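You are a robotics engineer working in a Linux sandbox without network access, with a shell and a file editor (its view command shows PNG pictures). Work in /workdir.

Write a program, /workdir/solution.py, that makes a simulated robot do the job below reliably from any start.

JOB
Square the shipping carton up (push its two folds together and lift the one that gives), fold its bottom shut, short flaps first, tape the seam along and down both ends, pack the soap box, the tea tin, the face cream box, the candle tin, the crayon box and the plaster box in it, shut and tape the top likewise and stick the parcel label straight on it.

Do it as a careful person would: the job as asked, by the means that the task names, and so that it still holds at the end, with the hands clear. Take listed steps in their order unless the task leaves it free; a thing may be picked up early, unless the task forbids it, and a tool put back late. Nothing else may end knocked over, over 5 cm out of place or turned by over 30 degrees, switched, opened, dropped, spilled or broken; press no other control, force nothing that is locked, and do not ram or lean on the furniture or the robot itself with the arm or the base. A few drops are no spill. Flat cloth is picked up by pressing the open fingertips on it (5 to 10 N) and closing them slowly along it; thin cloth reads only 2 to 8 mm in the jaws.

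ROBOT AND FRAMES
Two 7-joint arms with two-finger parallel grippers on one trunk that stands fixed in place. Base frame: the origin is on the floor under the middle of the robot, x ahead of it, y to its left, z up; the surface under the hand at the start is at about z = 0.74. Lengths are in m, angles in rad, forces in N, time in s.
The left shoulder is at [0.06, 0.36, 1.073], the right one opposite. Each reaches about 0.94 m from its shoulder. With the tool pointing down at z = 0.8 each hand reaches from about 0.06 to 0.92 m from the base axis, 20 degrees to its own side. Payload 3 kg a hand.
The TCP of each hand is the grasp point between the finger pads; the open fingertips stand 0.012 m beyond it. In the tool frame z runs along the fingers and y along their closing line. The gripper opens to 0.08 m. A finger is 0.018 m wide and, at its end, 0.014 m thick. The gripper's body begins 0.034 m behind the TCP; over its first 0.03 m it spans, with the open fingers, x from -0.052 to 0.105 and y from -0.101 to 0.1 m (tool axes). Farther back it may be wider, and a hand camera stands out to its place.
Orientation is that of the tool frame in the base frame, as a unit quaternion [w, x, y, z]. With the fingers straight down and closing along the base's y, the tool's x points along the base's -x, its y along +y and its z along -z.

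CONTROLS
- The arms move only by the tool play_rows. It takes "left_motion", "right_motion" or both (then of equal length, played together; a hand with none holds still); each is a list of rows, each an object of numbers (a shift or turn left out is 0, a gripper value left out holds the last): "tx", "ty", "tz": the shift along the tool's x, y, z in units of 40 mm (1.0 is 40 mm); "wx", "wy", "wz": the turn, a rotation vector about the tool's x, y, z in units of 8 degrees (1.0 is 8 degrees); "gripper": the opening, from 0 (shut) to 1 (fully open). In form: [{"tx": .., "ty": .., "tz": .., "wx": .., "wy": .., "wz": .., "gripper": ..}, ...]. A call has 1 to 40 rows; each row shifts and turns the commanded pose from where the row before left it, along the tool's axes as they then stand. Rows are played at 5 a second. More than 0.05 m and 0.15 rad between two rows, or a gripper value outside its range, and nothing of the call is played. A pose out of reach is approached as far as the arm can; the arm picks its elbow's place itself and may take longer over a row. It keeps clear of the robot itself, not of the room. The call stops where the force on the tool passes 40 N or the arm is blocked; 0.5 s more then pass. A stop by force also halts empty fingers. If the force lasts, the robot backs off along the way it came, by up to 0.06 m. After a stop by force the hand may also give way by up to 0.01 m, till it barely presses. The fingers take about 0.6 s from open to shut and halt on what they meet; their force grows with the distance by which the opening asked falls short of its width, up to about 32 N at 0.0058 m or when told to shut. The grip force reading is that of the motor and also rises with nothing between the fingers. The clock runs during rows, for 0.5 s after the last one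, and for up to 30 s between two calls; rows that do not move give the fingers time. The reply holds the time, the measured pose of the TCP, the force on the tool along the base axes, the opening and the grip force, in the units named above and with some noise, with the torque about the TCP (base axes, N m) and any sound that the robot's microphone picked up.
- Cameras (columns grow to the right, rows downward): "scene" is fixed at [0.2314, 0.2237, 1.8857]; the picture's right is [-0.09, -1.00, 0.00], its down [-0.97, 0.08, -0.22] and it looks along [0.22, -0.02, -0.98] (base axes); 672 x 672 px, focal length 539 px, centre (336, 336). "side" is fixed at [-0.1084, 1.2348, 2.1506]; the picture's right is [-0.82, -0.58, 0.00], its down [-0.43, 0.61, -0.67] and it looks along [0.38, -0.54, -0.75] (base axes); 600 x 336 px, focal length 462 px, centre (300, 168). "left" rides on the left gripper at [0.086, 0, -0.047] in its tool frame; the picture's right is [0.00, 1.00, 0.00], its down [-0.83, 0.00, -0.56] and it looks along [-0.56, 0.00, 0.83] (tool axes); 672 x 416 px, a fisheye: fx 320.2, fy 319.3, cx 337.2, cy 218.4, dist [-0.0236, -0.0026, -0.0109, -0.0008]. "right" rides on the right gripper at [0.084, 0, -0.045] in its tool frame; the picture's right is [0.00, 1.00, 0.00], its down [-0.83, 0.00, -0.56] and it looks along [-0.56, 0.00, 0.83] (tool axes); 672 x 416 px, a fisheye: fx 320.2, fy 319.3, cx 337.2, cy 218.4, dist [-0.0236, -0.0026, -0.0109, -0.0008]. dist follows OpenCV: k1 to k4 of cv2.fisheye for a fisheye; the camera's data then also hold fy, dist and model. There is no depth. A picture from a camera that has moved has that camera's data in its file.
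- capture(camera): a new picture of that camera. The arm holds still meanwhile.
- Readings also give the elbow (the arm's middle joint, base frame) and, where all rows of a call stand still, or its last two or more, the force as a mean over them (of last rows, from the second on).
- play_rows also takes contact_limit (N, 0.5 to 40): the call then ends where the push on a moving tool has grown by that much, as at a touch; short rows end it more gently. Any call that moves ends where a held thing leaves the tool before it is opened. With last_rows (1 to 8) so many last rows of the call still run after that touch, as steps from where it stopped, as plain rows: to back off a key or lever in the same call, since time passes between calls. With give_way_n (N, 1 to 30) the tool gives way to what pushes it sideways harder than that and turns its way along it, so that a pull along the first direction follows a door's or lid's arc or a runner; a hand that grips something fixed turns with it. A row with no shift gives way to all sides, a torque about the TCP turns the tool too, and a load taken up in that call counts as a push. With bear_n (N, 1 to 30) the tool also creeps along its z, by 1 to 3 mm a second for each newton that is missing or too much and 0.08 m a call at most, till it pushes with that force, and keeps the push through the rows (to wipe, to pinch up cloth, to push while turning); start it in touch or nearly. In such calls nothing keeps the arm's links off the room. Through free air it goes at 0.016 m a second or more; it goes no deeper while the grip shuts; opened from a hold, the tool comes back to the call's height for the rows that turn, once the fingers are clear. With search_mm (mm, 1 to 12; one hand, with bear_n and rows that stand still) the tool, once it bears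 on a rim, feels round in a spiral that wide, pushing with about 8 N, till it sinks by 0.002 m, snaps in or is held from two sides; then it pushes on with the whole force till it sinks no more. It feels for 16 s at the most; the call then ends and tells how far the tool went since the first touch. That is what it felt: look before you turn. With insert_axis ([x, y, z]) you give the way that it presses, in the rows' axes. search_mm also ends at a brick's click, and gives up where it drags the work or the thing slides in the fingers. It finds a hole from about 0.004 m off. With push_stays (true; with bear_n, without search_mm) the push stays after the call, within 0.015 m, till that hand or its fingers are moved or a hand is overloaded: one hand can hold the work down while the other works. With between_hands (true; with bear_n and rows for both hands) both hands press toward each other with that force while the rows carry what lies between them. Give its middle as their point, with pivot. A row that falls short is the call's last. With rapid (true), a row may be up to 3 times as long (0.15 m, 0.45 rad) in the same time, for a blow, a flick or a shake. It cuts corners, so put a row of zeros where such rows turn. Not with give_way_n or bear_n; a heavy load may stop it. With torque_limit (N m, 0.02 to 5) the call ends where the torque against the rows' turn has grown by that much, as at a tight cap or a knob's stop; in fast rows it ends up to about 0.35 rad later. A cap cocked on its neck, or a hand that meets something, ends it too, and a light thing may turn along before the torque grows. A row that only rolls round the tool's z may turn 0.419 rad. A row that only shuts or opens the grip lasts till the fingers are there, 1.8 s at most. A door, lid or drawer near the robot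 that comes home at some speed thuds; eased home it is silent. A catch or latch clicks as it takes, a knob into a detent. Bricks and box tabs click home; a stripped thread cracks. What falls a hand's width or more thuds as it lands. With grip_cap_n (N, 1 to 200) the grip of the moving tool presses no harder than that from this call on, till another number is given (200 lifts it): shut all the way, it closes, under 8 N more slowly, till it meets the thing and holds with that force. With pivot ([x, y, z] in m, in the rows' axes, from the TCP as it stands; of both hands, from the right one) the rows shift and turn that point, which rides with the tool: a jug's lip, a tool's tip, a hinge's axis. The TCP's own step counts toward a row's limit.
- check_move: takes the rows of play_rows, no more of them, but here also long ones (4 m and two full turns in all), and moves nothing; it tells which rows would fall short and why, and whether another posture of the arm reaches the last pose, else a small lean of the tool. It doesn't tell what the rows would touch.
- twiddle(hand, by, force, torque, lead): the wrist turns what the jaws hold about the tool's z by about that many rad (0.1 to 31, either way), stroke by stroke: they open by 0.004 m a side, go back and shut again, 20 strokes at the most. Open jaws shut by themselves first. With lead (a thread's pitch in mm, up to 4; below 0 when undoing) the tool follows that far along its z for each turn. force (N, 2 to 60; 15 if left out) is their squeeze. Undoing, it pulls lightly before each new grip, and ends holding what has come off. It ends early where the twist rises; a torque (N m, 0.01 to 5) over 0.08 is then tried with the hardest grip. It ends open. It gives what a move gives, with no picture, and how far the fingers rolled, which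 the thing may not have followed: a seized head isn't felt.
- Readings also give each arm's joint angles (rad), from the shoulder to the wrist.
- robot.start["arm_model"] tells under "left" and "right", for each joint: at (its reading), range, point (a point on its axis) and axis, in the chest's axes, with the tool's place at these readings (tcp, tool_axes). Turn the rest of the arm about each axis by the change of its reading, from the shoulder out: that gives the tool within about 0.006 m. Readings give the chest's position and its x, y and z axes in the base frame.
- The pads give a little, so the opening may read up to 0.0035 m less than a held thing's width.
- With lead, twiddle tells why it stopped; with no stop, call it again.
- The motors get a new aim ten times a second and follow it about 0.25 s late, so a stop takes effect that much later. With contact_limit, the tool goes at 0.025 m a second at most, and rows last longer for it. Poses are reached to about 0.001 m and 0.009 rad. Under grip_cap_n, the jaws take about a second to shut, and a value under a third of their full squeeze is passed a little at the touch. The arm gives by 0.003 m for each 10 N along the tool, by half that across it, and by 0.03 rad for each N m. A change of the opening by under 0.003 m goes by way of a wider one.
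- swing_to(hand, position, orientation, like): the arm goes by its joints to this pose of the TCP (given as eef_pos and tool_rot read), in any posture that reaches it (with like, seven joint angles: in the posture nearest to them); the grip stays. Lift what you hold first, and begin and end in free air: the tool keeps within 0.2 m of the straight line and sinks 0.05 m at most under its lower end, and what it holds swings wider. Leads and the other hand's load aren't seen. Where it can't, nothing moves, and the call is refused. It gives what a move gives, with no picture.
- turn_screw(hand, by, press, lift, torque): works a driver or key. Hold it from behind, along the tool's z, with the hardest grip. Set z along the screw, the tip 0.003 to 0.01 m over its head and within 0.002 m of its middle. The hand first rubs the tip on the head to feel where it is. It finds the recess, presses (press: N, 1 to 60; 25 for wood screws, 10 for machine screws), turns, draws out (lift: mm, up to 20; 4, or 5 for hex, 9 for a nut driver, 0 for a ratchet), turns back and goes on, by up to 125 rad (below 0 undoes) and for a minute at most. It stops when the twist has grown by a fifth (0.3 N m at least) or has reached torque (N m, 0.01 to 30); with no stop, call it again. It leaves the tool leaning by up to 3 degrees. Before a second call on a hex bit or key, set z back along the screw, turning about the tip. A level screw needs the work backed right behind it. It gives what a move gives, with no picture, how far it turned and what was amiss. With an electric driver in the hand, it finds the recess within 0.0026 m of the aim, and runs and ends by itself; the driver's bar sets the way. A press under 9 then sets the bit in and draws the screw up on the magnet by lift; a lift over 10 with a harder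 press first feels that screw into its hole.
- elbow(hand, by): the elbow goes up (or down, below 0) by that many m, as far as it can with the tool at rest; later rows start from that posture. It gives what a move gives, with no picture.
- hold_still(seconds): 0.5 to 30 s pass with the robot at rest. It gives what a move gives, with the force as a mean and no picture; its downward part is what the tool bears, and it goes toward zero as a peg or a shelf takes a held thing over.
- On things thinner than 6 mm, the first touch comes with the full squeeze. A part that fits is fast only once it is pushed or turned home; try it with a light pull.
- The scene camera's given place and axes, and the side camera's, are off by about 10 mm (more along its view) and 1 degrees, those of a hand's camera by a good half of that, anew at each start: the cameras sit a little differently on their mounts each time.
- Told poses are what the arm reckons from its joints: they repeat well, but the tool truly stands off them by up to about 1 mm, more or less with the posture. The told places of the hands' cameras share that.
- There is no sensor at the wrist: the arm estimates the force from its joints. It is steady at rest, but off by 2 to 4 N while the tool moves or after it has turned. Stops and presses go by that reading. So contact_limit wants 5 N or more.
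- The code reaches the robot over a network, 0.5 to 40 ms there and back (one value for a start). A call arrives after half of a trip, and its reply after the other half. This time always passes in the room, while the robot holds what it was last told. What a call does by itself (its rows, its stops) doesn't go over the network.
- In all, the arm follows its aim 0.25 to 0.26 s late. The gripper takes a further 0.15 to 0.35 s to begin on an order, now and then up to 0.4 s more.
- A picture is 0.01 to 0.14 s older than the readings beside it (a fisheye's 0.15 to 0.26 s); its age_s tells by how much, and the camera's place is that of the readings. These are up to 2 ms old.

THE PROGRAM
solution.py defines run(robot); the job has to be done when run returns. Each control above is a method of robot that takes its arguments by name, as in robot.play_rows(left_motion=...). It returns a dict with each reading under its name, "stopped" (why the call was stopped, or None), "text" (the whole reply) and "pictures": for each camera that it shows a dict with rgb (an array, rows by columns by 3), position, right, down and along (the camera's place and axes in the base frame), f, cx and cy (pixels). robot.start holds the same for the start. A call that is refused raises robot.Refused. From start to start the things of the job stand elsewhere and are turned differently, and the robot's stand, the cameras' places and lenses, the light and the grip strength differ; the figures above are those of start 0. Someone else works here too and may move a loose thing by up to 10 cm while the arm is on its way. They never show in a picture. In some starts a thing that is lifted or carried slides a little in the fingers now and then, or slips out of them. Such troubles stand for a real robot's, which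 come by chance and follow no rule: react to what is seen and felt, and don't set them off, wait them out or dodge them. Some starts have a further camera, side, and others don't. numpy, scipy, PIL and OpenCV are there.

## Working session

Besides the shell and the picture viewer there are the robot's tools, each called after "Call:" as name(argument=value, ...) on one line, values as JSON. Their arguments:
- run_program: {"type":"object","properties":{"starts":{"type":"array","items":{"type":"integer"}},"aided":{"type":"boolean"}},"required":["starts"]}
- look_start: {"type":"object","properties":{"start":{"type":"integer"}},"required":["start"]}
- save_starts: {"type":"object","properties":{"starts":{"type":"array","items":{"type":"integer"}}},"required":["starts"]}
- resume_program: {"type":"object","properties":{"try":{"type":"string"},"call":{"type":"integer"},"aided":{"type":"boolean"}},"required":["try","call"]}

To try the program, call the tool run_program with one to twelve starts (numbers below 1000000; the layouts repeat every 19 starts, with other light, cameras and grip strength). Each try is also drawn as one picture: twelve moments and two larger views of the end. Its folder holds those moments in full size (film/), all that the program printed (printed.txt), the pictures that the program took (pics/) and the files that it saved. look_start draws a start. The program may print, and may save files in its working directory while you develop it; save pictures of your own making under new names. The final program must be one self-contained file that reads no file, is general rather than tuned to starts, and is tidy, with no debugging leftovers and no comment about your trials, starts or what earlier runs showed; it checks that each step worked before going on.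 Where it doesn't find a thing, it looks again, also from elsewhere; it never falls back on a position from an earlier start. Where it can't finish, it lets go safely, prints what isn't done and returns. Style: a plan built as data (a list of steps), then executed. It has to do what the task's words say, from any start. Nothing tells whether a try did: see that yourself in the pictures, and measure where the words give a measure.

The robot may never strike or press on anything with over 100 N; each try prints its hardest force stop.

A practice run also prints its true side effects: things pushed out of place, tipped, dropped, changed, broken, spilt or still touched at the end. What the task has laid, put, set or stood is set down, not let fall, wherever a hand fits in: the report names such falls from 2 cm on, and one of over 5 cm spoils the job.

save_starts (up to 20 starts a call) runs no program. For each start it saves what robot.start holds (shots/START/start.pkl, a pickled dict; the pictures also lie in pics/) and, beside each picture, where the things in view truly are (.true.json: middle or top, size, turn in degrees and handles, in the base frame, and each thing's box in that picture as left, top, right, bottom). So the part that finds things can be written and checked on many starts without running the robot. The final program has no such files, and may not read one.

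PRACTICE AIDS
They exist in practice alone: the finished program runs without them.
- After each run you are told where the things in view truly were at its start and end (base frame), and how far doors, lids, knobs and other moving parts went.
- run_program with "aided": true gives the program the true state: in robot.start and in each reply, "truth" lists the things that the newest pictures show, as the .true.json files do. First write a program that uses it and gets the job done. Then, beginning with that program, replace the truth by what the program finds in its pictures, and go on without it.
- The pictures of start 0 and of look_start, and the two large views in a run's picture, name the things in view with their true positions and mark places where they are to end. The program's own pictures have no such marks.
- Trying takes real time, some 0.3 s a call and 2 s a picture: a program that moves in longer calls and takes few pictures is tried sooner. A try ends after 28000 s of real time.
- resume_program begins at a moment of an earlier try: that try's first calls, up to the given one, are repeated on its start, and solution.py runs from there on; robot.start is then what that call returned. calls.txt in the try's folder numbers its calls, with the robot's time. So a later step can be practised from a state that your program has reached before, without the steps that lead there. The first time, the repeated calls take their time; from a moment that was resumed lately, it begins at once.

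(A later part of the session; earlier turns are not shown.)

```bash
cd /workdir; cat build; cat src/a_base.py src/b_arm.py
```

```text
#!/bin/bash
# build [dev parts...] -> solution.py
cd /workdir; cat src/*.py "$@" > solution.py; python3 -m py_compile solution.py && rm -rf __pycache__ && wc -l solution.py
"""Sets up a flat shipping carton, tapes its bottom, packs it, tapes its top and labels it.

The file has four parts: geometry, motion (Arm, Rig), sight (View, Eyes) and the job, whose
steps are listed in PLAN at the end.  Poses are 4 x 4 matrices in the base frame, lengths are
in metres, and angles are in degrees except for joint angles.
"""
import itertools
import math
from collections import namedtuple

import cv2
import numpy as np
from scipy.ndimage import maximum_filter1d
from scipy.optimize import least_squares
from scipy.spatial.transform import Rotation

# ---------------------------------------------------------------------------- geometry

X, Y, Z = np.eye(3)
HANDS = ("left", "right")
inv, norm = np.linalg.inv, np.linalg.norm


class Trouble(Exception):
    """A step did not come out as it should."""


def vec(*values):
    return np.array(values, float)


def unit(v):
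    return v / norm(v, axis=-1, keepdims=True)


def sin(angle):
    return np.sin(np.radians(angle))


def cos(angle):
    return np.cos(np.radians(angle))


def pose(position=(0, 0, 0), rotation=np.eye(3)):
    matrix = np.eye(4)
    matrix[:3, :3], matrix[:3, 3] = rotation, position
    return matrix


def shift(x=0.0, y=0.0, z=0.0):
    return pose((x, y, z))


def turn(axis, angle):
    return pose(rotation=Rotation.from_rotvec(axis * math.radians(angle)).as_matrix())


def level(x, y, z, yaw):
    """An upright frame, turned about the vertical."""
    return shift(x, y, z) @ turn(Z, yaw)


def axes(z, x):
    """The frame with this z axis whose x axis lies nearest to x."""
    z = unit(z)
    x = unit(x - z * (x @ z))
    return pose(rotation=np.column_stack([x, np.cross(z, x), z]))


def yaw_of(frame):
    return math.degrees(math.atan2(frame[1, 0], frame[0, 0]))


def wrap(angle, period=360):
    return (angle + period / 2) % period - period / 2


def apply(frame, points):
    return np.asarray(points) @ frame[:3, :3].T + frame[:3, 3]


def apart(a, b):
    """The distance and the angle between two poses."""
    cosine = (np.trace(a[:3, :3].T @ b[:3, :3]) - 1) / 2
    return norm(a[:3, 3] - b[:3, 3]), math.degrees(math.acos(np.clip(cosine, -1, 1)))


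def between(a, b, share):
    swing = Rotation.from_matrix(a[:3, :3].T @ b[:3, :3]).as_rotvec()
    return pose(a[:3, 3] + share * (b[:3, 3] - a[:3, 3]),
                a[:3, :3] @ Rotation.from_rotvec(swing * share).as_matrix())


def sweep(start, end, step):
    """Evenly spaced values from start to end, no farther apart than step."""
    return np.linspace(start, end, math.ceil(abs(end - start) / step) + 1)


class Box:
    """A solid between two corners of a frame."""

    def __init__(self, frame, low, high):
        low, high = vec(*low), vec(*high)
        self.frame, self.half = frame @ pose((low + high) / 2), np.abs(high - low) / 2

    def local(self, points):
        return (points - self.frame[:3, 3]) @ self.frame[:3, :3]

    def distance(self, points):
        beyond = np.abs(self.local(points)) - self.half
        return norm(np.maximum(beyond, 0), axis=-1) + np.minimum(beyond.max(-1), 0)

    def hides(self, eye, points):
        """Which of the points lie behind this box, as seen from the eye."""
        start, half = self.local(eye), np.maximum(self.half - 0.0012, 0.0002)
        way = self.local(points) - start + 1e-12
        a, b = (-half - start) / way, (half - start) / way
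        enters, leaves = np.minimum(a, b).max(-1), np.maximum(a, b).min(-1)
        return (enters < leaves) & (enters < 1) & (leaves > 0)


# ---------------------------------------------------------------------------- the things

TABLE = 0.74
TABLE_DEPTH, TABLE_WIDTH = 0.76, 1.2
TRAY_FLOOR = TABLE + 0.004

# The carton's inside.  Its frames have x along its length and y across it.
LENGTH, WIDTH, HEIGHT, CARD = 0.24, 0.17, 0.102, 0.0035
FLAT_TOP = 0.0125
LABEL_LENGTH, LABEL_WIDTH, FEEDER_TOP = 0.114, 0.076, TABLE + 0.075

# A pair of flaps: their outward direction, their hinges' distance from the middle and height
# over the rim, their length, and half their width.
Flaps = namedtuple("Flaps", "out hinge height length half")
SHORT = Flaps(X, (LENGTH + CARD) / 2, -0.004, 0.0815, 0.082)
LONG = Flaps(Y, (WIDTH + CARD) / 2, 0.0, 0.085, 0.12)
UPRIGHT_RIM = TABLE + CARD / 2 + HEIGHT
UPTURNED_RIM = TABLE + LONG.length + HEIGHT
FLOOR = TABLE + 0.0075

# The tape gun's frame: the middle of its handle, x toward the roller, z up as it lies.
GUN_HEIGHT = TABLE + 0.029
ROLL, ROLL_RADIUS, CORE_RADIUS = vec(0.130, 0.026, 0.024), 0.054, 0.037
ROLLER, ROLLER_RADIUS = vec(0.235, -0.033, 0), 0.012
BLADE = vec(0.2255, -0.006, 0)

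# What is packed; row and side give its place along and across the carton.
Item = namedtuple("Item", "name colour size round row side")
SOAP = Item("soap box", "yellow", (0.075, 0.048, 0.028), False, -1, 1)
TEA = Item("tea tin", "green", (0.050, 0.050, 0.042), True, 1, -1)
CREAM = Item("face cream box", "pink", (0.048, 0.048, 0.042), False, -1, -1)
CANDLE = Item("candle tin", "purple", (0.052, 0.052, 0.034), True, 0, -1)
CRAYONS = Item("crayon box", "orange", (0.078, 0.045, 0.020), False, 1, 1)
PLASTERS = Item("plaster box", "blue", (0.070, 0.044, 0.026), False, 0, 1)


# ---------------------------------------------------------------------------- motion

TIP, FINGER_WIDTH, FINGER, OPEN = 0.012, 0.018, 0.014, 0.08
DOWN = axes(-Z, -X)
ROW_TIME, TOP_SPEED, TOP_SPIN = 0.2, 0.24, 42


def beads(a, b, radius):
    """Balls (x, y, z, radius) in a row; the robot and its load are modelled by these."""
    count = int(norm(np.subtract(a, b)) / radius * 1.2) + 2
    return [(*centre, radius) for centre in np.linspace(a, b, count)]


def placed(frame, balls):
    return np.column_stack([apply(frame, balls[:, :3]), balls[:, 3]])


def clearance(balls, boxes):
    return np.min([(box.distance(balls[..., :3]) - balls[..., 3]).min(-1) for box in boxes], axis=0)


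def spacing(one, two):
    a, b = one[..., :, None, :], two[..., None, :, :]
    return (norm(a[..., :3] - b[..., :3], axis=-1) - a[..., 3] - b[..., 3]).min((-1, -2))


def hand_balls(opening=OPEN):
    fingers = [(0, side * (opening / 2 + y), z, radius) for side in (-1, 1)
               for y, z, radius in ((0.007, 0.002, 0.011), (0.016, -0.02, 0.013))]
    return np.array(fingers + beads((0, -0.08, -0.056), (0, 0.08, -0.056), 0.024)
                    + beads((0, -0.075, -0.08), (0, 0.075, -0.08), 0.031)
                    + [(-0.034, 0, -0.064, 0.024), (0.089, 0, -0.057, 0.017), (0.052, 0, -0.082, 0.014)])


def steps(start, path, speed=TOP_SPEED, spin=TOP_SPIN):
    """The poses, one for each row, that lead from start through the path."""
    return [between(a, b, share) for a, b in zip([start, *path], path)
            for share in np.linspace(0, 1, row_count(a, b, speed, spin) + 1)[1:]]


def row_count(a, b, speed, spin):
    distance, angle = apart(a, b)
    return max(1, math.ceil(max(distance / speed, angle / spin) / ROW_TIME - 1e-6))


class Arm:
    """A model of one arm, to foresee its joints.  Joints come as arrays of n postures by 7."""

    JOINTS = ((0, 0, 0), (0, 0, -90), (0, 0.316, 90), (0.0825, 0, 90),
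              (-0.0825, 0.384, -90), (0, 0, 90), (0.088, 0, 90), (0, 0.207, 0))
    LINKS = (beads((0, 0, -0.3), (0, 0, -0.05), 0.07),
             beads((0, 0, -0.07), (0, 0, 0.07), 0.06) + beads((0, -0.07, 0.03), (0, -0.16, 0), 0.06),
             beads((0, 0, -0.14), (0, 0, -0.07), 0.06) + beads((0.03, 0.03, -0.04), (0.08, 0.05, 0), 0.056),
             beads((0, 0, -0.06), (0, 0, 0.06), 0.056) + beads((-0.04, 0.04, 0.03), (-0.0825, 0.1, 0), 0.056),
             beads((0, 0, -0.28), (0, 0, -0.21), 0.056) + beads((0, 0.06, -0.17), (0, 0.085, -0.05), 0.032)
             + beads((0, 0.04, 0), (0, 0.08, 0), 0.05),
             beads((0, 0, -0.01), (0, 0, 0.015), 0.048) + beads((0.088, 0.04, 0), (0.088, -0.015, 0), 0.045),
             beads((0, 0, 0.03), (0, 0, 0.075), 0.043) + beads((0.03, 0.03, 0.082), (0.05, 0.05, 0.082), 0.024))

    def __init__(self, hand, model, chest):
        self.mirror = m = 1 if hand == "right" else -1
        self.signs = vec(m, 1, m, -1, m, -1, m)
        self.zeros = vec(0, 0, 0, 0, 0, 4, m, 4 - m) * math.pi / 4
        self.low, self.high = np.transpose(model["range"])
        self.shoulder = vec(*chest) + model["point"][0]
        self.offsets = [turn(X, twist) @ shift(a, 0, d) for a, d, twist in self.JOINTS]
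        self.shape = np.concatenate(self.LINKS)
        self.owner = [k for k, link in enumerate(self.LINKS) for _ in link]

    def frames(self, joints):
        angles = np.pad(joints * self.signs, ((0, 0), (0, 1))) + self.zeros
        spins = np.tile(np.eye(4), angles.shape + (1, 1))
        spins[..., 0, 0] = spins[..., 1, 1] = np.cos(angles)
        spins[..., 1, 0], spins[..., 0, 1] = np.sin(angles), -np.sin(angles)
        frame = pose(self.shoulder)
        for k, offset in enumerate(self.offsets):
            spins[:, k] = frame = frame @ offset @ spins[:, k]
        return spins

    def balls(self, joints, carried=np.zeros((0, 4))):
        """The links, and with them what is carried in the tool's frame."""
        shape = np.concatenate([self.shape, carried])
        frames = self.frames(joints)[:, self.owner + [7] * len(carried)]
        centres = np.einsum("nkij,kj->nki", frames[..., :3, :3], shape[:, :3]) + frames[..., :3, 3]
        return np.concatenate([centres, np.broadcast_to(shape[:, 3:], centres.shape[:2] + (1,))], -1)

    def margin(self, joints):
        return np.minimum(joints - self.low, self.high - joints).min(-1)

    def follow(self, joints, path):
        """The joints along a path, when they move as little as they can, and the worst miss."""
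        trail, miss = [], np.zeros(len(joints))
        for goal in path:
            for _ in range(3):
                frames = self.frames(joints)
                tool, spin = frames[:, 7], frames[:, :7, :3, 2] * self.signs[:, None]
                twist = goal[:3, :3] @ tool[:, :3, :3].transpose(0, 2, 1)
                twist = (twist - twist.transpose(0, 2, 1))[:, (2, 0, 1), (1, 2, 0)] / 2
                error = np.concatenate([goal[:3, 3] - tool[:, :3, 3], twist], 1)
                rates = np.concatenate([np.cross(spin, tool[:, None, :3, 3] - frames[:, :7, :3, 3]), spin], 2)
                for _ in range(2):
                    damped = rates.transpose(0, 2, 1) @ rates + 1e-4 * np.eye(6)
                    change = (rates @ np.linalg.solve(damped, error[..., None]))[..., 0]
                    rates[(joints + change < self.low) | (joints + change > self.high)] = 0
                change /= np.maximum(1, np.abs(change).max(1, keepdims=True) / 0.4)
                joints = np.clip(joints + change, self.low, self.high)
            miss = np.maximum(miss, norm(error, axis=1))
            trail.append(joints)
        return np.array(trail), miss

    def postures(self, tool):
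        """Postures all round the elbow's circle that put the tool at this pose."""
        m, z = self.mirror, tool[:3, 2]
        q7 = np.linspace(self.low[6], self.high[6], 400)
        x6 = -np.cos(q7)[:, None] * tool[:3, 0] + np.sin(m * q7)[:, None] * tool[:3, 1]
        wrist = tool[:3, 3] - 0.207 * z - 0.088 * x6 - self.shoulder
        span, way = norm(wrist, axis=1), unit(wrist)
        upper, fore = math.hypot(0.316, 0.0825), math.hypot(0.384, 0.0825)
        found = []
        with np.errstate(invalid="ignore"):
            at_wrist, at_shoulder = (np.arccos((a * a + span ** 2 - b * b) / (2 * a * span)) + math.asin(0.0825 / a)
                                     for a, b in ((fore, upper), (upper, fore)))
            aside, ahead = (way * x6).sum(1), way @ z
            for flip in (1, -1):
                q6 = np.arctan2(aside, ahead) + flip * np.arccos(np.cos(at_wrist) / np.hypot(aside, ahead))
                z5 = np.cos(q6)[:, None] * z + np.sin(q6)[:, None] * x6
                z4, z6 = unit(np.cross(way, z5)), np.cross(x6, z)
                z3 = np.cos(at_shoulder)[:, None] * way - np.sin(at_shoulder)[:, None] * np.cross(z4, way)
                q5 = np.arctan2((np.cross(z4, z6) * z5).sum(1), (z4 * z6).sum(1))
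                for lean in (1, -1):
                    q1 = np.arctan2(lean * z3[:, 1], lean * z3[:, 0])
                    z2 = np.column_stack([-np.sin(q1), np.cos(q1), 0 * q1])
                    q3 = np.arctan2((np.cross(z2, z4) * z3).sum(1), (z2 * z4).sum(1))
                    found.append(np.column_stack([m * q1, lean * np.arccos(z3[:, 2]), m * q3,
                                                  at_wrist + at_shoulder, m * q5, q6, q7]))
            found = np.concatenate(found)
            return found[(self.margin(found) > 0) & (np.abs(found[:, 2]) < 1.6)]


# How a hand gets somewhere: rows, a swing (pose, joints) or None, more rows; the joints foreseen.
Way = namedtuple("Way", "strain before swing after trail")


class Rig:
    """Moves the hands through poses given in the base frame."""

    def __init__(self, robot):
        self.robot, self.reply = robot, robot.start
        self.arms = {h: Arm(h, robot.start["arm_model"][h], robot.start["chest position"]) for h in HANDS}
        self.aim = {hand: self.tool(hand) for hand in HANDS}
        self.load = {hand: np.zeros((0, 4)) for hand in HANDS}
        self.room = {"table": [Box(shift(z=TABLE), (-0.3, -1, -0.2), (1.3, 1.5, 0))]}
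        self.heard = []

    def tool(self, hand):
        w, x, y, z = self.reply[hand + "_tool_rot"]
        return pose(self.reply[hand + "_eef_pos"], Rotation.from_quat([x, y, z, w]).as_matrix())

    def joints(self, hand):
        return np.array([self.reply[hand + "_joint angles"]])

    def force(self, hand):
        return vec(*self.reply[hand + "_force"])

    def opening(self, hand):
        return self.reply[hand + "_opening"]

    def boxes(self, but=()):
        return [box for name, boxes in self.room.items() if name not in but for box in boxes]

    def carried(self, hand):
        return np.concatenate([hand_balls(self.opening(hand)), self.load[hand]])

    def body(self, hand, joints=None):
        return self.arms[hand].balls(self.joints(hand) if joints is None else joints, self.carried(hand))

    def note(self, reply):
        self.reply = reply
        for text in reply["text"].splitlines():
            if text.startswith("heard:"):
                self.heard += text[6:].replace(",", " ").split()

    def wait(self, seconds=0.5):
        self.note(self.robot.hold_still(seconds=seconds))

    def jaws(self, hand, opening):
        self.note(self.robot.play_rows(**{hand + "_motion": [{"gripper": min(opening / OPEN, 1)}]}))
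        return self.opening(hand)

    def play(self, poses, jaws=None, **options):
        """Plays a row for each pose.  False if it ended at a touch that was asked for."""
        count = max(map(len, poses.values()))
        for first in range(0, count, 40):
            motions = {}
            for hand, path in poses.items():
                rows = motions[hand + "_motion"] = []
                for k in range(first, min(first + 40, count)):
                    goal = path[min(k, len(path) - 1)]
                    step, self.aim[hand] = inv(self.aim[hand]) @ goal, goal
                    values = np.r_[step[:3, 3] / 0.04, Rotation.from_matrix(step[:3, :3]).as_rotvec(True) / 8]
                    rows.append(dict(zip(("tx", "ty", "tz", "wx", "wy", "wz"), values.tolist())))
                    if jaws and hand in jaws:
                        rows[-1]["gripper"] = min(jaws[hand] / OPEN, 1)
            self.note(self.robot.play_rows(**motions, **options))
            short = any(apart(self.tool(hand), self.aim[hand])[0] > 0.025 for hand in poses)
            if self.reply["stopped"] or short:
                self.aim.update({hand: self.tool(hand) for hand in poses})
                if "contact_limit" in options:
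                    return False
                raise Trouble(self.reply["stopped"] or "an arm fell short of its aim")
        return True

    def go(self, left=None, right=None, speed=TOP_SPEED, spin=TOP_SPIN, jaws=None, **options):
        """Moves straight from pose to pose; two hands keep in step."""
        paths = {hand: list(np.reshape(path, (-1, 4, 4)))
                 for hand, path in zip(HANDS, (left, right)) if path is not None}
        poses = {hand: [self.aim[hand]] for hand in paths}
        for k in range(max(map(len, paths.values()))):
            legs = {hand: (poses[hand][-1], path[min(k, len(path) - 1)]) for hand, path in paths.items()}
            count = max(row_count(a, b, speed, spin) for a, b in legs.values())
            for hand, (a, b) in legs.items():
                poses[hand] += [between(a, b, (n + 1) / count) for n in range(count)]
        return self.play({hand: path[1:] for hand, path in poses.items()}, jaws, **options)

    def rise(self, *hands, by=0.06, **options):
        self.go(**{hand: shift(z=by) @ self.aim[hand] for hand in hands}, **options)

    def reach(self, left=None, right=None, jaws=None):
        """Brings the hands through free air to where their paths begin, in postures that suit the paths."""
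        paths = {hand: list(np.reshape(path, (-1, 4, 4)))
                 for hand, path in zip(HANDS, (left, right)) if path is not None}
        ways = {hand: self.way(hand, path, len(paths) == 1) for hand, path in paths.items()}
        groups = [tuple(ways)]
        if len(ways) == 2:
            one, two = (self.body(hand, ways[hand].trail) for hand in HANDS)
            times = np.arange(max(len(one), len(two)))
            together = spacing(one[np.minimum(times, len(one) - 1)], two[np.minimum(times, len(two) - 1)])
            if together.min() < min(0.03, *together[[0, -1]]) - 0.005 or any(w.swing for w in ways.values()):
                left_first = min(spacing(one, two[0]).min(), spacing(one[-1], two).min())
                right_first = min(spacing(one[0], two).min(), spacing(one, two[-1]).min())
                groups = [("left",), ("right",)][::1 if left_first > right_first else -1]
        for group in groups:
            self.play({hand: ways[hand].before for hand in group}, jaws)
            for hand in group:
                if ways[hand].swing:
                    self.swing(hand, *ways[hand].swing)
                    if ways[hand].after:
                        self.play({hand: ways[hand].after})
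        for hand, path in paths.items():
            if apart(self.tool(hand), path[0])[0] > 0.005:
                self.wait()
            if apart(self.tool(hand), path[0])[0] > 0.005:
                self.aim[hand] = self.tool(hand)
                self.go(**{hand: path[0]})

    def swing(self, hand, goal, like):
        x, y, z, w = Rotation.from_matrix(goal[:3, :3]).as_quat().tolist()
        self.note(self.robot.swing_to(hand=hand, position=goal[:3, 3].tolist(), orientation=[w, x, y, z],
                                      like=like.tolist()))
        self.aim[hand] = self.tool(hand) if self.reply["stopped"] else goal
        if self.reply["stopped"]:
            raise Trouble(self.reply["stopped"])

    def strain(self, hand, trail, miss):
        """For each of n trails: 0 if it is followed well clear of the joints' ends and of the room."""
        arm = self.arms[hand]
        links = arm.balls(trail.reshape(-1, 7))[:, len(arm.LINKS[0]) + 4:]
        room = clearance(links, self.boxes(but=("carton",))).reshape(trail.shape[:2]).min(0)
        return (50 * np.maximum(miss - 0.002, 0) + np.maximum(0.1 - arm.margin(trail).min(0), 0)
                + 10 * np.maximum(0.02 - room, 0))

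    def crowding(self, hand, balls, alone):
        """0 if the balls, given along a way, keep clear of the room and of a hand that stays."""
        gaps = [clearance(balls[:, -len(self.carried(hand)):], self.boxes())]
        if alone:
            gaps.append(spacing(balls, self.body(HANDS[hand == "left"])[0]))
        return 10 * sum(max(min(0.025, *gap[[0, -1]]) - 0.003 - gap.min(), 0) for gap in gaps)

    def way(self, hand, path, alone):
        """The plainest way to the path's beginning that leaves the arm fit for the path."""
        arm, start, goal, now = self.arms[hand], self.aim[hand], path[0], self.joints(hand)
        path, best = steps(goal, path), Way(np.inf, *[None] * 4)
        for route in self.routes(start, goal):
            rows = steps(start, route)
            sweeps = np.array([placed(row, self.carried(hand)) for row in [start, *rows]])
            if self.crowding(hand, sweeps, alone) > min(best.strain, 0.3):
                continue
            trail, miss = arm.follow(now, [start] + rows + path)
            there = trail[:len(rows) + 1, 0]
            strain = self.strain(hand, trail[len(rows) // 3:], miss)[0] + self.crowding(hand, self.body(hand, there), alone)
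            strain += max(abs(there[-1, 2]) - 1.2, 0)
            if strain < best.strain - 0.01:
                best = Way(strain, rows, None, [], there)
            if strain < 0.03:
                return best
        for lift in (0, 0.08, 0.16):
            up, down = steps(start, [shift(z=lift) @ start]), steps(shift(z=lift) @ goal, [goal])
            ends = arm.postures(shift(z=lift) @ goal)
            if not len(ends):
                continue
            ends, rising = ends[::len(ends) // 60 + 1], arm.follow(now, up)[0]
            trail, miss = arm.follow(ends, down + path)
            swings = np.linspace(rising[-1], ends, 15)
            tips = arm.frames(swings.reshape(-1, 7))[:, 7, :3, 3].reshape(15, -1, 3)
            aside = norm(np.cross(tips - tips[0], unit(tips[-1] - tips[0] + 1e-6)), axis=-1).max(0)
            sinks = tips[[0, -1], :, 2].min(0) - tips[..., 2].min(0)
            strains = (self.strain(hand, np.concatenate([swings[3:], trail]), miss) + (aside > 0.18) + (sinks > 0.04)
                       + 0.02 * np.abs(trail[..., 2]).max(0) + 0.005 * norm(ends - now, axis=1))
            for k in np.argsort(strains)[:8]:
                there = np.concatenate([now, rising[:, 0], swings[:, k], trail[:len(down), k]])
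                strain = strains[k] + self.crowding(hand, self.body(hand, there), alone)
                if strain < best.strain - 0.01:
                    best = Way(strain, up, (shift(z=lift) @ goal, ends[k]), down if lift else [], there)
            if best.strain < 0.1:
                break
        if best.strain > 0.4:
            raise Trouble(f"the {hand} arm finds no clear way")
        return best

    @staticmethod
    def routes(start, goal):
        """Straight, then ever higher, then drawn in toward the robot; turning either way round."""
        spin = Rotation.from_matrix(goal[:3, :3] @ start[:3, :3].T).as_rotvec(True)[2]
        rounds = [0, -math.copysign(360, spin)][:1 + (abs(spin) > 50)]
        top = max(start[2, 3], goal[2, 3])
        for rise, draw in ((None, 0), (0, 0), (0.07, 0), (0.14, 0), (0.04, 0.12), (0.22, 0)):
            a, b = (end if rise is None else shift(z=top + rise - end[2, 3]) @ end for end in (start, goal))
            for extra in rounds:
                middle = [between(a, b, share) for share in (1 / 3, 2 / 3)]
                middle = [pose(m[:3, 3] - draw * X, turn(Z, extra * (k + 1) / 3)[:3, :3] @ m[:3, :3])
                          for k, m in enumerate(middle) if extra or draw]
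                route = [start, a, *middle, b, goal]
                yield [to for at, to in zip(route, route[1:]) if not np.allclose(at, to)] or [goal]
```

```bash
cd /workdir; cat src/c_view.py src/d_find.py
```

```text
# ---------------------------------------------------------------------------- sight

# Colours as log(red / green) and log(blue / green), less the same for the table's wood.
COLOURS = {"wood": (0, 0), "grey": (-0.23, 0.37), "yellow": (-0.05, -0.62), "green": (-0.9, -0.03),
           "pink": (0.15, 0.48), "purple": (0.1, 0.95), "orange": (0.3, -0.5), "blue": (-0.7, 0.75)}


class View:
    """One picture of a hand's fisheye camera."""

    def __init__(self, picture, hand, robot_balls):
        self.hand, self.lens = hand, picture
        self.frame = pose(picture["position"]) @ axes(vec(*picture["along"]), vec(*picture["right"]))
        self.centre, self.focal = vec(picture["cx"], picture["cy"]), vec(picture["f"], picture["fy"])
        self.light = np.log(picture["rgb"].astype("f4") + 8)
        rows, columns = self.light.shape[:2]
        pixels = np.stack(np.meshgrid(np.arange(2, columns, 4), np.arange(2, rows, 4)), -1)
        rays, clear = self.rays(pixels), norm(pixels - self.centre, axis=-1) < 330
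        for ball in robot_balls:
            way = ball[:3] - self.eye
            if norm(way) > ball[3] + 0.02:
                clear &= rays @ way < math.sqrt(way @ way - ball[3] ** 2)
        clear[[0, -1]] = False
        self.clear = cv2.resize(clear.astype("f4"), (columns, rows), interpolation=cv2.INTER_NEAREST)
        smooth = cv2.GaussianBlur(self.light, (0, 0), 0.9)
        self.slopes = [cv2.Sobel(smooth, -1, 1 - k, k) / 8 for k in (0, 1)]
        self.masks = {}

    @property
    def eye(self):
        return self.frame[:3, 3]

    def correct(self, mount, wood):
        """Allows for how the camera sits on its mount, and sorts the pixels by colour."""
        self.frame = self.frame @ mount
        light = cv2.GaussianBlur(self.light, (0, 0), 0.8) - wood
        tint, shade = light[..., ::2] - light[..., 1:2], light.mean(-1)
        nearest = np.argmin([((tint - colour) ** 2).sum(-1) for colour in COLOURS.values()], axis=0)
        masks = {name: nearest == k for k, name in enumerate(COLOURS)}
        sample = (self.clear > 0) & (masks["wood"] | (masks["wood"].mean() < 0.03))
        shade -= np.median(shade[sample])
        masks["white"], masks["dark"] = masks["grey"] & (shade > 0.15), masks["grey"] & (shade <= 0.15)
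        self.masks = {name: mask.astype("f4") for name, mask in masks.items()}
        return self

    def bent(self, angle):
        return 1 + sum(k * angle ** (2 * n + 2) for n, k in enumerate(self.lens["dist"]))

    def pixels(self, points):
        local = (points - self.eye) @ self.frame[:3, :3]
        aside = norm(local[..., :2], axis=-1, keepdims=True) + 1e-12
        angle = np.minimum(np.arctan2(aside, local[..., 2:]), 1.4)
        return self.centre + self.focal * local[..., :2] / aside * angle * self.bent(angle)

    def rays(self, pixels):
        aside = (pixels - self.centre) / self.focal + 1e-9
        angle = seen = norm(aside, axis=-1, keepdims=True)
        for _ in range(6):
            angle = np.minimum(seen / self.bent(angle), 1.4)
        return np.concatenate([aside / seen * np.sin(angle), np.cos(angle)], -1) @ self.frame[:3, :3].T

    def sees(self, points, solids=()):
        seen = sample(self.clear, self.pixels(points)) > 0.9
        for solid in solids:
            seen &= ~solid.hides(self.eye, points)
        return seen

    def edge(self, pixels, normals):
        """From 0 to 1, how clearly an edge with the row's normal runs through each pixel."""
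        right, down = (sample(slope, pixels) for slope in self.slopes)
        a, b = normals.T[:, :, None, None]
        step = np.maximum(norm(a * right + b * down, axis=-1) - 2 * norm(b * right - a * down, axis=-1), 0)
        return step / (step + 0.04)


def sample(image, pixels):
    grid = np.float32(pixels if pixels.ndim == 3 else pixels[None])
    return cv2.remap(image, grid, None, cv2.INTER_LINEAR).reshape(pixels.shape[:-1] + image.shape[2:])


def oblong(x0, y0, x1, y1, z=0.0):
    return np.array([(x0, y0, z), (x1, y0, z), (x1, y1, z), (x0, y1, z)], float)


def disc(centre, radius):
    return centre + radius * np.array([(cos(a), sin(a), 0) for a in range(0, 360, 10)])


def line(a, b, step=0.005):
    """A straight edge, cut into short pieces."""
    points = np.linspace(a, b, math.ceil(norm(np.subtract(a, b)) / step - 1e-6) + 1)
    return np.stack([points[:-1], points[1:]], 1)


def outline(corners, step=0.005):
    return np.concatenate([line(a, b, step) for a, b in zip(corners, np.roll(corners, -1, 0))])


def fit(views, model, values, spans, rounds=(1, 0.35, 0.12, 0.04)):
    """Lays a model's edges on the pictures' edges; returns the values and how well they lie.

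    model(*values) gives the pieces of its edges and the solids that may hide them.
    """
    values, spans = vec(*values), vec(*spans)
    ticks = np.linspace(-1, 1, {1: 41, 2: 21, 3: 13, 4: 7}[len(values)])
    grid, middle, quality = np.array(list(itertools.product(ticks, repeat=len(values)))), 60, 0.0
    for share in rounds:
        pieces, solids = model(*values)
        nudged = [model(*(values + nudge))[0].mean(1) for nudge in np.diag(spans * share / 100)]
        score, count = np.zeros(len(grid)), 0
        for view in views:
            seen = view.sees(pieces.mean(1), solids)
            if not seen.any():
                continue
            pixels = view.pixels(pieces[seen].mean(1))
            along = unit(view.pixels(pieces[seen, 1]) - view.pixels(pieces[seen, 0]))
            normals = along[:, ::-1] * (-1, 1)
            rates = np.array([100 * ((view.pixels(n[seen]) - pixels) * normals).sum(1) for n in nudged])
            reach = np.abs(rates).sum(0) + 1e-6
            offsets = reach[:, None, None] * np.linspace(-1, 1, 2 * middle + 1)[:, None]
            edges = view.edge(pixels[:, None] + normals[:, None] * offsets, normals)
            edges = maximum_filter1d(edges, 2 * (middle // len(ticks) // 2) + 1, axis=1)
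            index = np.rint(middle * (1 + grid @ rates / reach)).astype(int)
            score += edges[np.arange(len(edges)), index].sum(1)
            count += len(edges)
        if count:
            values, quality = values + grid[score.argmax()] * spans * share, score.max() / count
    return values, quality


def fit_frame(views, frame, pieces, solids=(), reach=0.012, angle=5):
    """fit for a rigid thing that may have slid and turned on the table."""
    def model(x, y, yaw):
        placed = level(x, y, frame[2, 3], yaw)
        return apply(placed, pieces), [Box(placed @ s.frame, -s.half, s.half) for s in solids]

    (x, y, yaw), quality = fit(views, model, (*frame[:2, 3], yaw_of(frame)), (reach, reach, angle))
    return level(x, y, frame[2, 3], yaw), quality


class TopView:
    """The pictures laid onto a level plane."""

    def __init__(self, views, z, low=(0.1, -0.75), high=(1.1, 0.85), cell=0.004):
        self.views, self.z, self.cell = views, z, cell
        self.xs, self.ys = (np.arange(a, b, cell) for a, b in zip(low, high))
        self.points = np.stack(np.broadcast_arrays(self.xs, self.ys[:, None], z), -1)
        self.pixels = [view.pixels(self.points) for view in views]
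        self.weights = [(sample(view.clear, pixels) > 0.9) / norm(self.points - view.eye, axis=-1) ** 6
                        for view, pixels in zip(views, self.pixels)]

    def blend(self, layers):
        return np.float32(sum(w * layer for w, layer in zip(self.weights, layers)) / (sum(self.weights) + 1e-9))

    def colour(self, name):
        return self.blend(sample(view.masks[name], pixels) for view, pixels in zip(self.views, self.pixels))

    def strokes(self):
        """The edges, as the cosine and sine of twice their normals' angle."""
        layers = []
        for view, pixels in zip(self.views, self.pixels):
            shade = cv2.GaussianBlur(sample(view.light.mean(-1), pixels), (0, 0), 0.7)
            slope = (cv2.Sobel(shade, -1, 1, 0) + 1j * cv2.Sobel(shade, -1, 0, 1)) / 8
            layers.append(slope ** 2 / (np.abs(slope) ** 2 + 0.02 ** 2))
        parts = [self.blend(part(layer) for layer in layers) for part in (np.real, np.imag)]
        return [part - cv2.GaussianBlur(part, (0, 0), 5) for part in parts]

    def search(self, layers, kernels, yaws):
        """The frame at which kernels(yaw) agree best with the layers, and how well."""
        best = (None, -np.inf)
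        for yaw in yaws:
            score = sum(cv2.filter2D(layer, -1, kernel, borderType=cv2.BORDER_CONSTANT)
                        for layer, kernel in zip(layers, kernels(yaw)))
            row, column = np.unravel_index(score.argmax(), score.shape)
            if score[row, column] > best[1]:
                best = level(self.xs[column], self.ys[row], self.z, yaw), score[row, column]
        return best

    def find_patches(self, patches, yaws):
        """Searches for a pattern of (colour, weight, polygon); it scores each colour's share."""
        size = int(max(norm(shape[:, :2], axis=1).max() for _, _, shape in patches) / self.cell) + 2
        names = sorted({name for name, _, _ in patches})

        def kernels(yaw):
            drawn = {name: np.zeros((2 * size + 1,) * 2, "f4") for name in names}
            for name, weight, shape in patches:
                corners = np.int32(16 * (apply(turn(Z, yaw), shape)[:, :2] / self.cell + size))
                patch = cv2.fillPoly(np.zeros_like(drawn[name]), [corners], 1, shift=4)
                drawn[name] += weight * patch / patch.sum()
            return drawn.values()

        return self.search([self.colour(name) for name in names], kernels, yaws)

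    def find_edges(self, pieces, yaws):
        size = int(norm(pieces[..., :2], axis=-1).max() / self.cell) + 3

        def kernels(yaw):
            turned = apply(turn(Z, yaw), pieces)
            columns, rows = np.rint(turned.mean(1)[:, :2] / self.cell + size).astype(int).T
            along = unit(turned[:, 1] - turned[:, 0])
            drawn = np.zeros((2 * size + 1,) * 2, "c8")
            drawn[rows, columns] = -(along[:, 0] + 1j * along[:, 1]) ** 2 / len(pieces)
            return [cv2.GaussianBlur(part.copy(), (0, 0), 0.6) for part in (drawn.real, drawn.imag)]

        return self.search(self.strokes(), kernels, yaws)


def wood_colour(views):
    light = np.concatenate([view.light[view.clear > 0][::7] for view in views])
    warmth = light[:, 0] - light[:, 2]
    return np.median(light[warmth > np.percentile(warmth, 85) - 0.2], axis=0)


def camera_mounts(views):
    """How each hand's camera sits off its told place: rays to the same spot have to meet."""
    top, spots = TopView(views, TABLE + 0.04, (0.2, -0.65), (1.05, 0.8), 0.0012), []
    for view, pixels in zip(views, top.pixels):
        shade = cv2.normalize(np.exp(view.light.mean(-1) / 2), None, 0, 255, cv2.NORM_MINMAX)
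        clear = sample(cv2.erode(view.clear, np.ones((13, 13))), pixels)
        keys, looks = cv2.SIFT_create(1500, contrastThreshold=0.02).detectAndCompute(
            np.uint8(sample(shade, pixels)), np.uint8(clear))
        points = sample(np.float32(top.points), np.array([key.pt for key in keys]) - 0.25)
        spots.append((unit(points - view.eye) @ view.frame[:3, :3], looks))
    pairs = np.unique([(i, j, *spots[i][0][best.queryIdx], *spots[j][0][best.trainIdx])
                       for i, j in itertools.combinations(range(len(views)), 2)
                       for best, second in cv2.BFMatcher().knnMatch(spots[i][1], spots[j][1], k=2)
                       if best.distance < 0.72 * second.distance], axis=0)

    def mounts(values):
        return {hand: pose(v[:3], Rotation.from_rotvec(v[3:]).as_matrix())
                for hand, v in zip(HANDS, values.reshape(2, 6))}

    def meeting(values, pairs):
        """By how many pixels each pair of rays miss each other, and at what height."""
        mount = mounts(values)
        frames = np.array([view.frame @ mount[view.hand] for view in views])
        one, two = frames[pairs[:, :2].astype(int).T]
        a = np.einsum("nij,nj->ni", one[:, :3, :3], pairs[:, 2:5])
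        b = np.einsum("nij,nj->ni", two[:, :3, :3], pairs[:, 5:])
        base, normal = two[:, :3, 3] - one[:, :3, 3], np.cross(a, b)
        far_a, far_b = ((np.cross(base, ray) * normal).sum(1) / (normal ** 2).sum(1) for ray in (b, a))
        miss = views[0].focal[0] * (base * unit(normal)).sum(1) / np.hypot(far_a, far_b)
        return miss, one[:, 2, 3] + far_a * a[:, 2]

    values, usual = np.zeros(12), np.tile([0.006] * 3 + [0.008] * 3, 2)
    miss, height = meeting(values, pairs)
    pairs = pairs[(np.abs(miss) < 20) & (height > TABLE - 0.06) & (height < TABLE + 0.3)]
    if len(pairs) < 60:
        raise Trouble("the pictures show too little to set the hands' cameras by")
    for leeway in (4, 1, 0.4):
        values = least_squares(lambda v: np.r_[meeting(v, pairs)[0], 0.4 * v / usual], values,
                               loss="cauchy", f_scale=leeway, x_scale=usual).x
    return mounts(values)


def find_table(top):
    """The frame at the table's near left corner."""
    wood = top.colour("wood")

    def rise(profile):
        return np.convolve(profile, [1] * 8 + [-1] * 8, "same")

    ahead = rise(wood[np.abs(top.ys) < 0.4].mean(0))[top.xs < 0.6]
    aside = rise(wood[:, np.abs(top.xs - 0.6) < 0.15].mean(1))
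    sides = np.interp(top.ys - TABLE_WIDTH, top.ys, aside) - aside
    return shift(top.xs[ahead.argmax()], top.ys[np.where(top.ys > 0.35, sides, 0).argmax()], TABLE)


def find_tray(top):
    inner, outer = oblong(-0.16, -0.095, 0.16, 0.095), oblong(-0.18, -0.115, 0.18, 0.115)
    frame, score = top.find_patches([("wood", -3, inner), ("wood", 2, outer), ("dark", 0.5, inner),
                                     *((c, 4, inner) for c in ("yellow", "green", "pink", "purple"))],
                                    range(0, 180, 4))
    return frame if score > 0.5 else None


def find_leaflet(top):
    """The middle of the leaflet's foot, with x pointing under it."""
    frame, score = top.find_patches([("grey", 1, oblong(0, -0.21, 0.02, 0.21)),
                                     ("white", 0.5, oblong(0, -0.21, 0.15, 0.21)),
                                     ("wood", 1, oblong(-0.02, -0.21, 0, 0.21))], range(-30, 31, 2))
    return frame if score > 1.5 else None


GUN_EDGES = np.concatenate([outline(disc(ROLL, ROLL_RADIUS)), outline(disc(ROLL, CORE_RADIUS)),
                            *(line((-0.06, y, z), (0.055, y, z), 0.003)
                              for y in (-0.011, 0.011) for z in (-0.017, 0.017)),
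                            line((-0.06, -0.011, 0.017), (-0.06, 0.011, 0.017), 0.002)])
GUN_SOLIDS = [Box(pose(), (-0.06, -0.011, -0.017), (0.06, 0.011, 0.017)),
              Box(pose(ROLL), (-0.04, -0.04, -0.048), (0.04, 0.04, 0))]


def find_gun(views, **area):
    top = TopView(views, GUN_HEIGHT + 0.02, **area)
    frame, score = top.find_patches([("blue", 1, disc(ROLL, CORE_RADIUS)), ("orange", 2, disc(ROLL, ROLL_RADIUS)),
                                     ("orange", -1, disc(ROLL, CORE_RADIUS)),
                                     ("blue", 1, oblong(-0.06, -0.011, 0.06, 0.011))], range(0, 360, 4))
    if score < 1.6:
        return None
    frame[2, 3] = GUN_HEIGHT
    return fit_frame(views, frame, GUN_EDGES, GUN_SOLIDS)[0]


def find_label(views, z, **area):
    """The label's middle, with x along it and pointing away from the robot."""
    a, b = LABEL_LENGTH / 2, LABEL_WIDTH / 2
    paper = oblong(-a, -b, a, b)
    frame, score = TopView(views, z, **area).find_patches(
        [("white", 2, paper), ("white", -1.7, oblong(-a - 0.014, -b - 0.014, a + 0.014, b + 0.014))],
        range(-90, 90, 6))
    return fit_frame(views, frame, outline(paper, 0.003), reach=0.008)[0] if score > 0.45 else None


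def flat_edges():
    """The flat carton from above, in the frame of the long wall that lies on the table."""
    left, joint, right = -LENGTH / 2, WIDTH - LENGTH / 2, WIDTH + LENGTH / 2
    pieces = []
    for flaps, a, b, z in ((SHORT, left, joint, 0.007), (LONG, joint, right, FLAT_TOP)):
        crease = HEIGHT / 2 + flaps.height
        edge = crease + flaps.length
        pieces += [line((a, y, z), (b, y, FLAT_TOP)) for y in (-edge, -crease, crease, edge)]
        pieces += [line((a, -edge, z), (a, edge, z)), line((b, -edge, FLAT_TOP), (b, edge, FLAT_TOP))]
    return np.concatenate(pieces)


def find_flat(views, **area):
    frame, score = TopView(views, TABLE + 0.011, cell=0.003, **area).find_edges(flat_edges(), range(0, 360, 2))
    frame[2, 3] = TABLE
    frame, quality = fit_frame(views, frame, flat_edges(), reach=0.008, angle=2.5)
    return frame, score, quality
```

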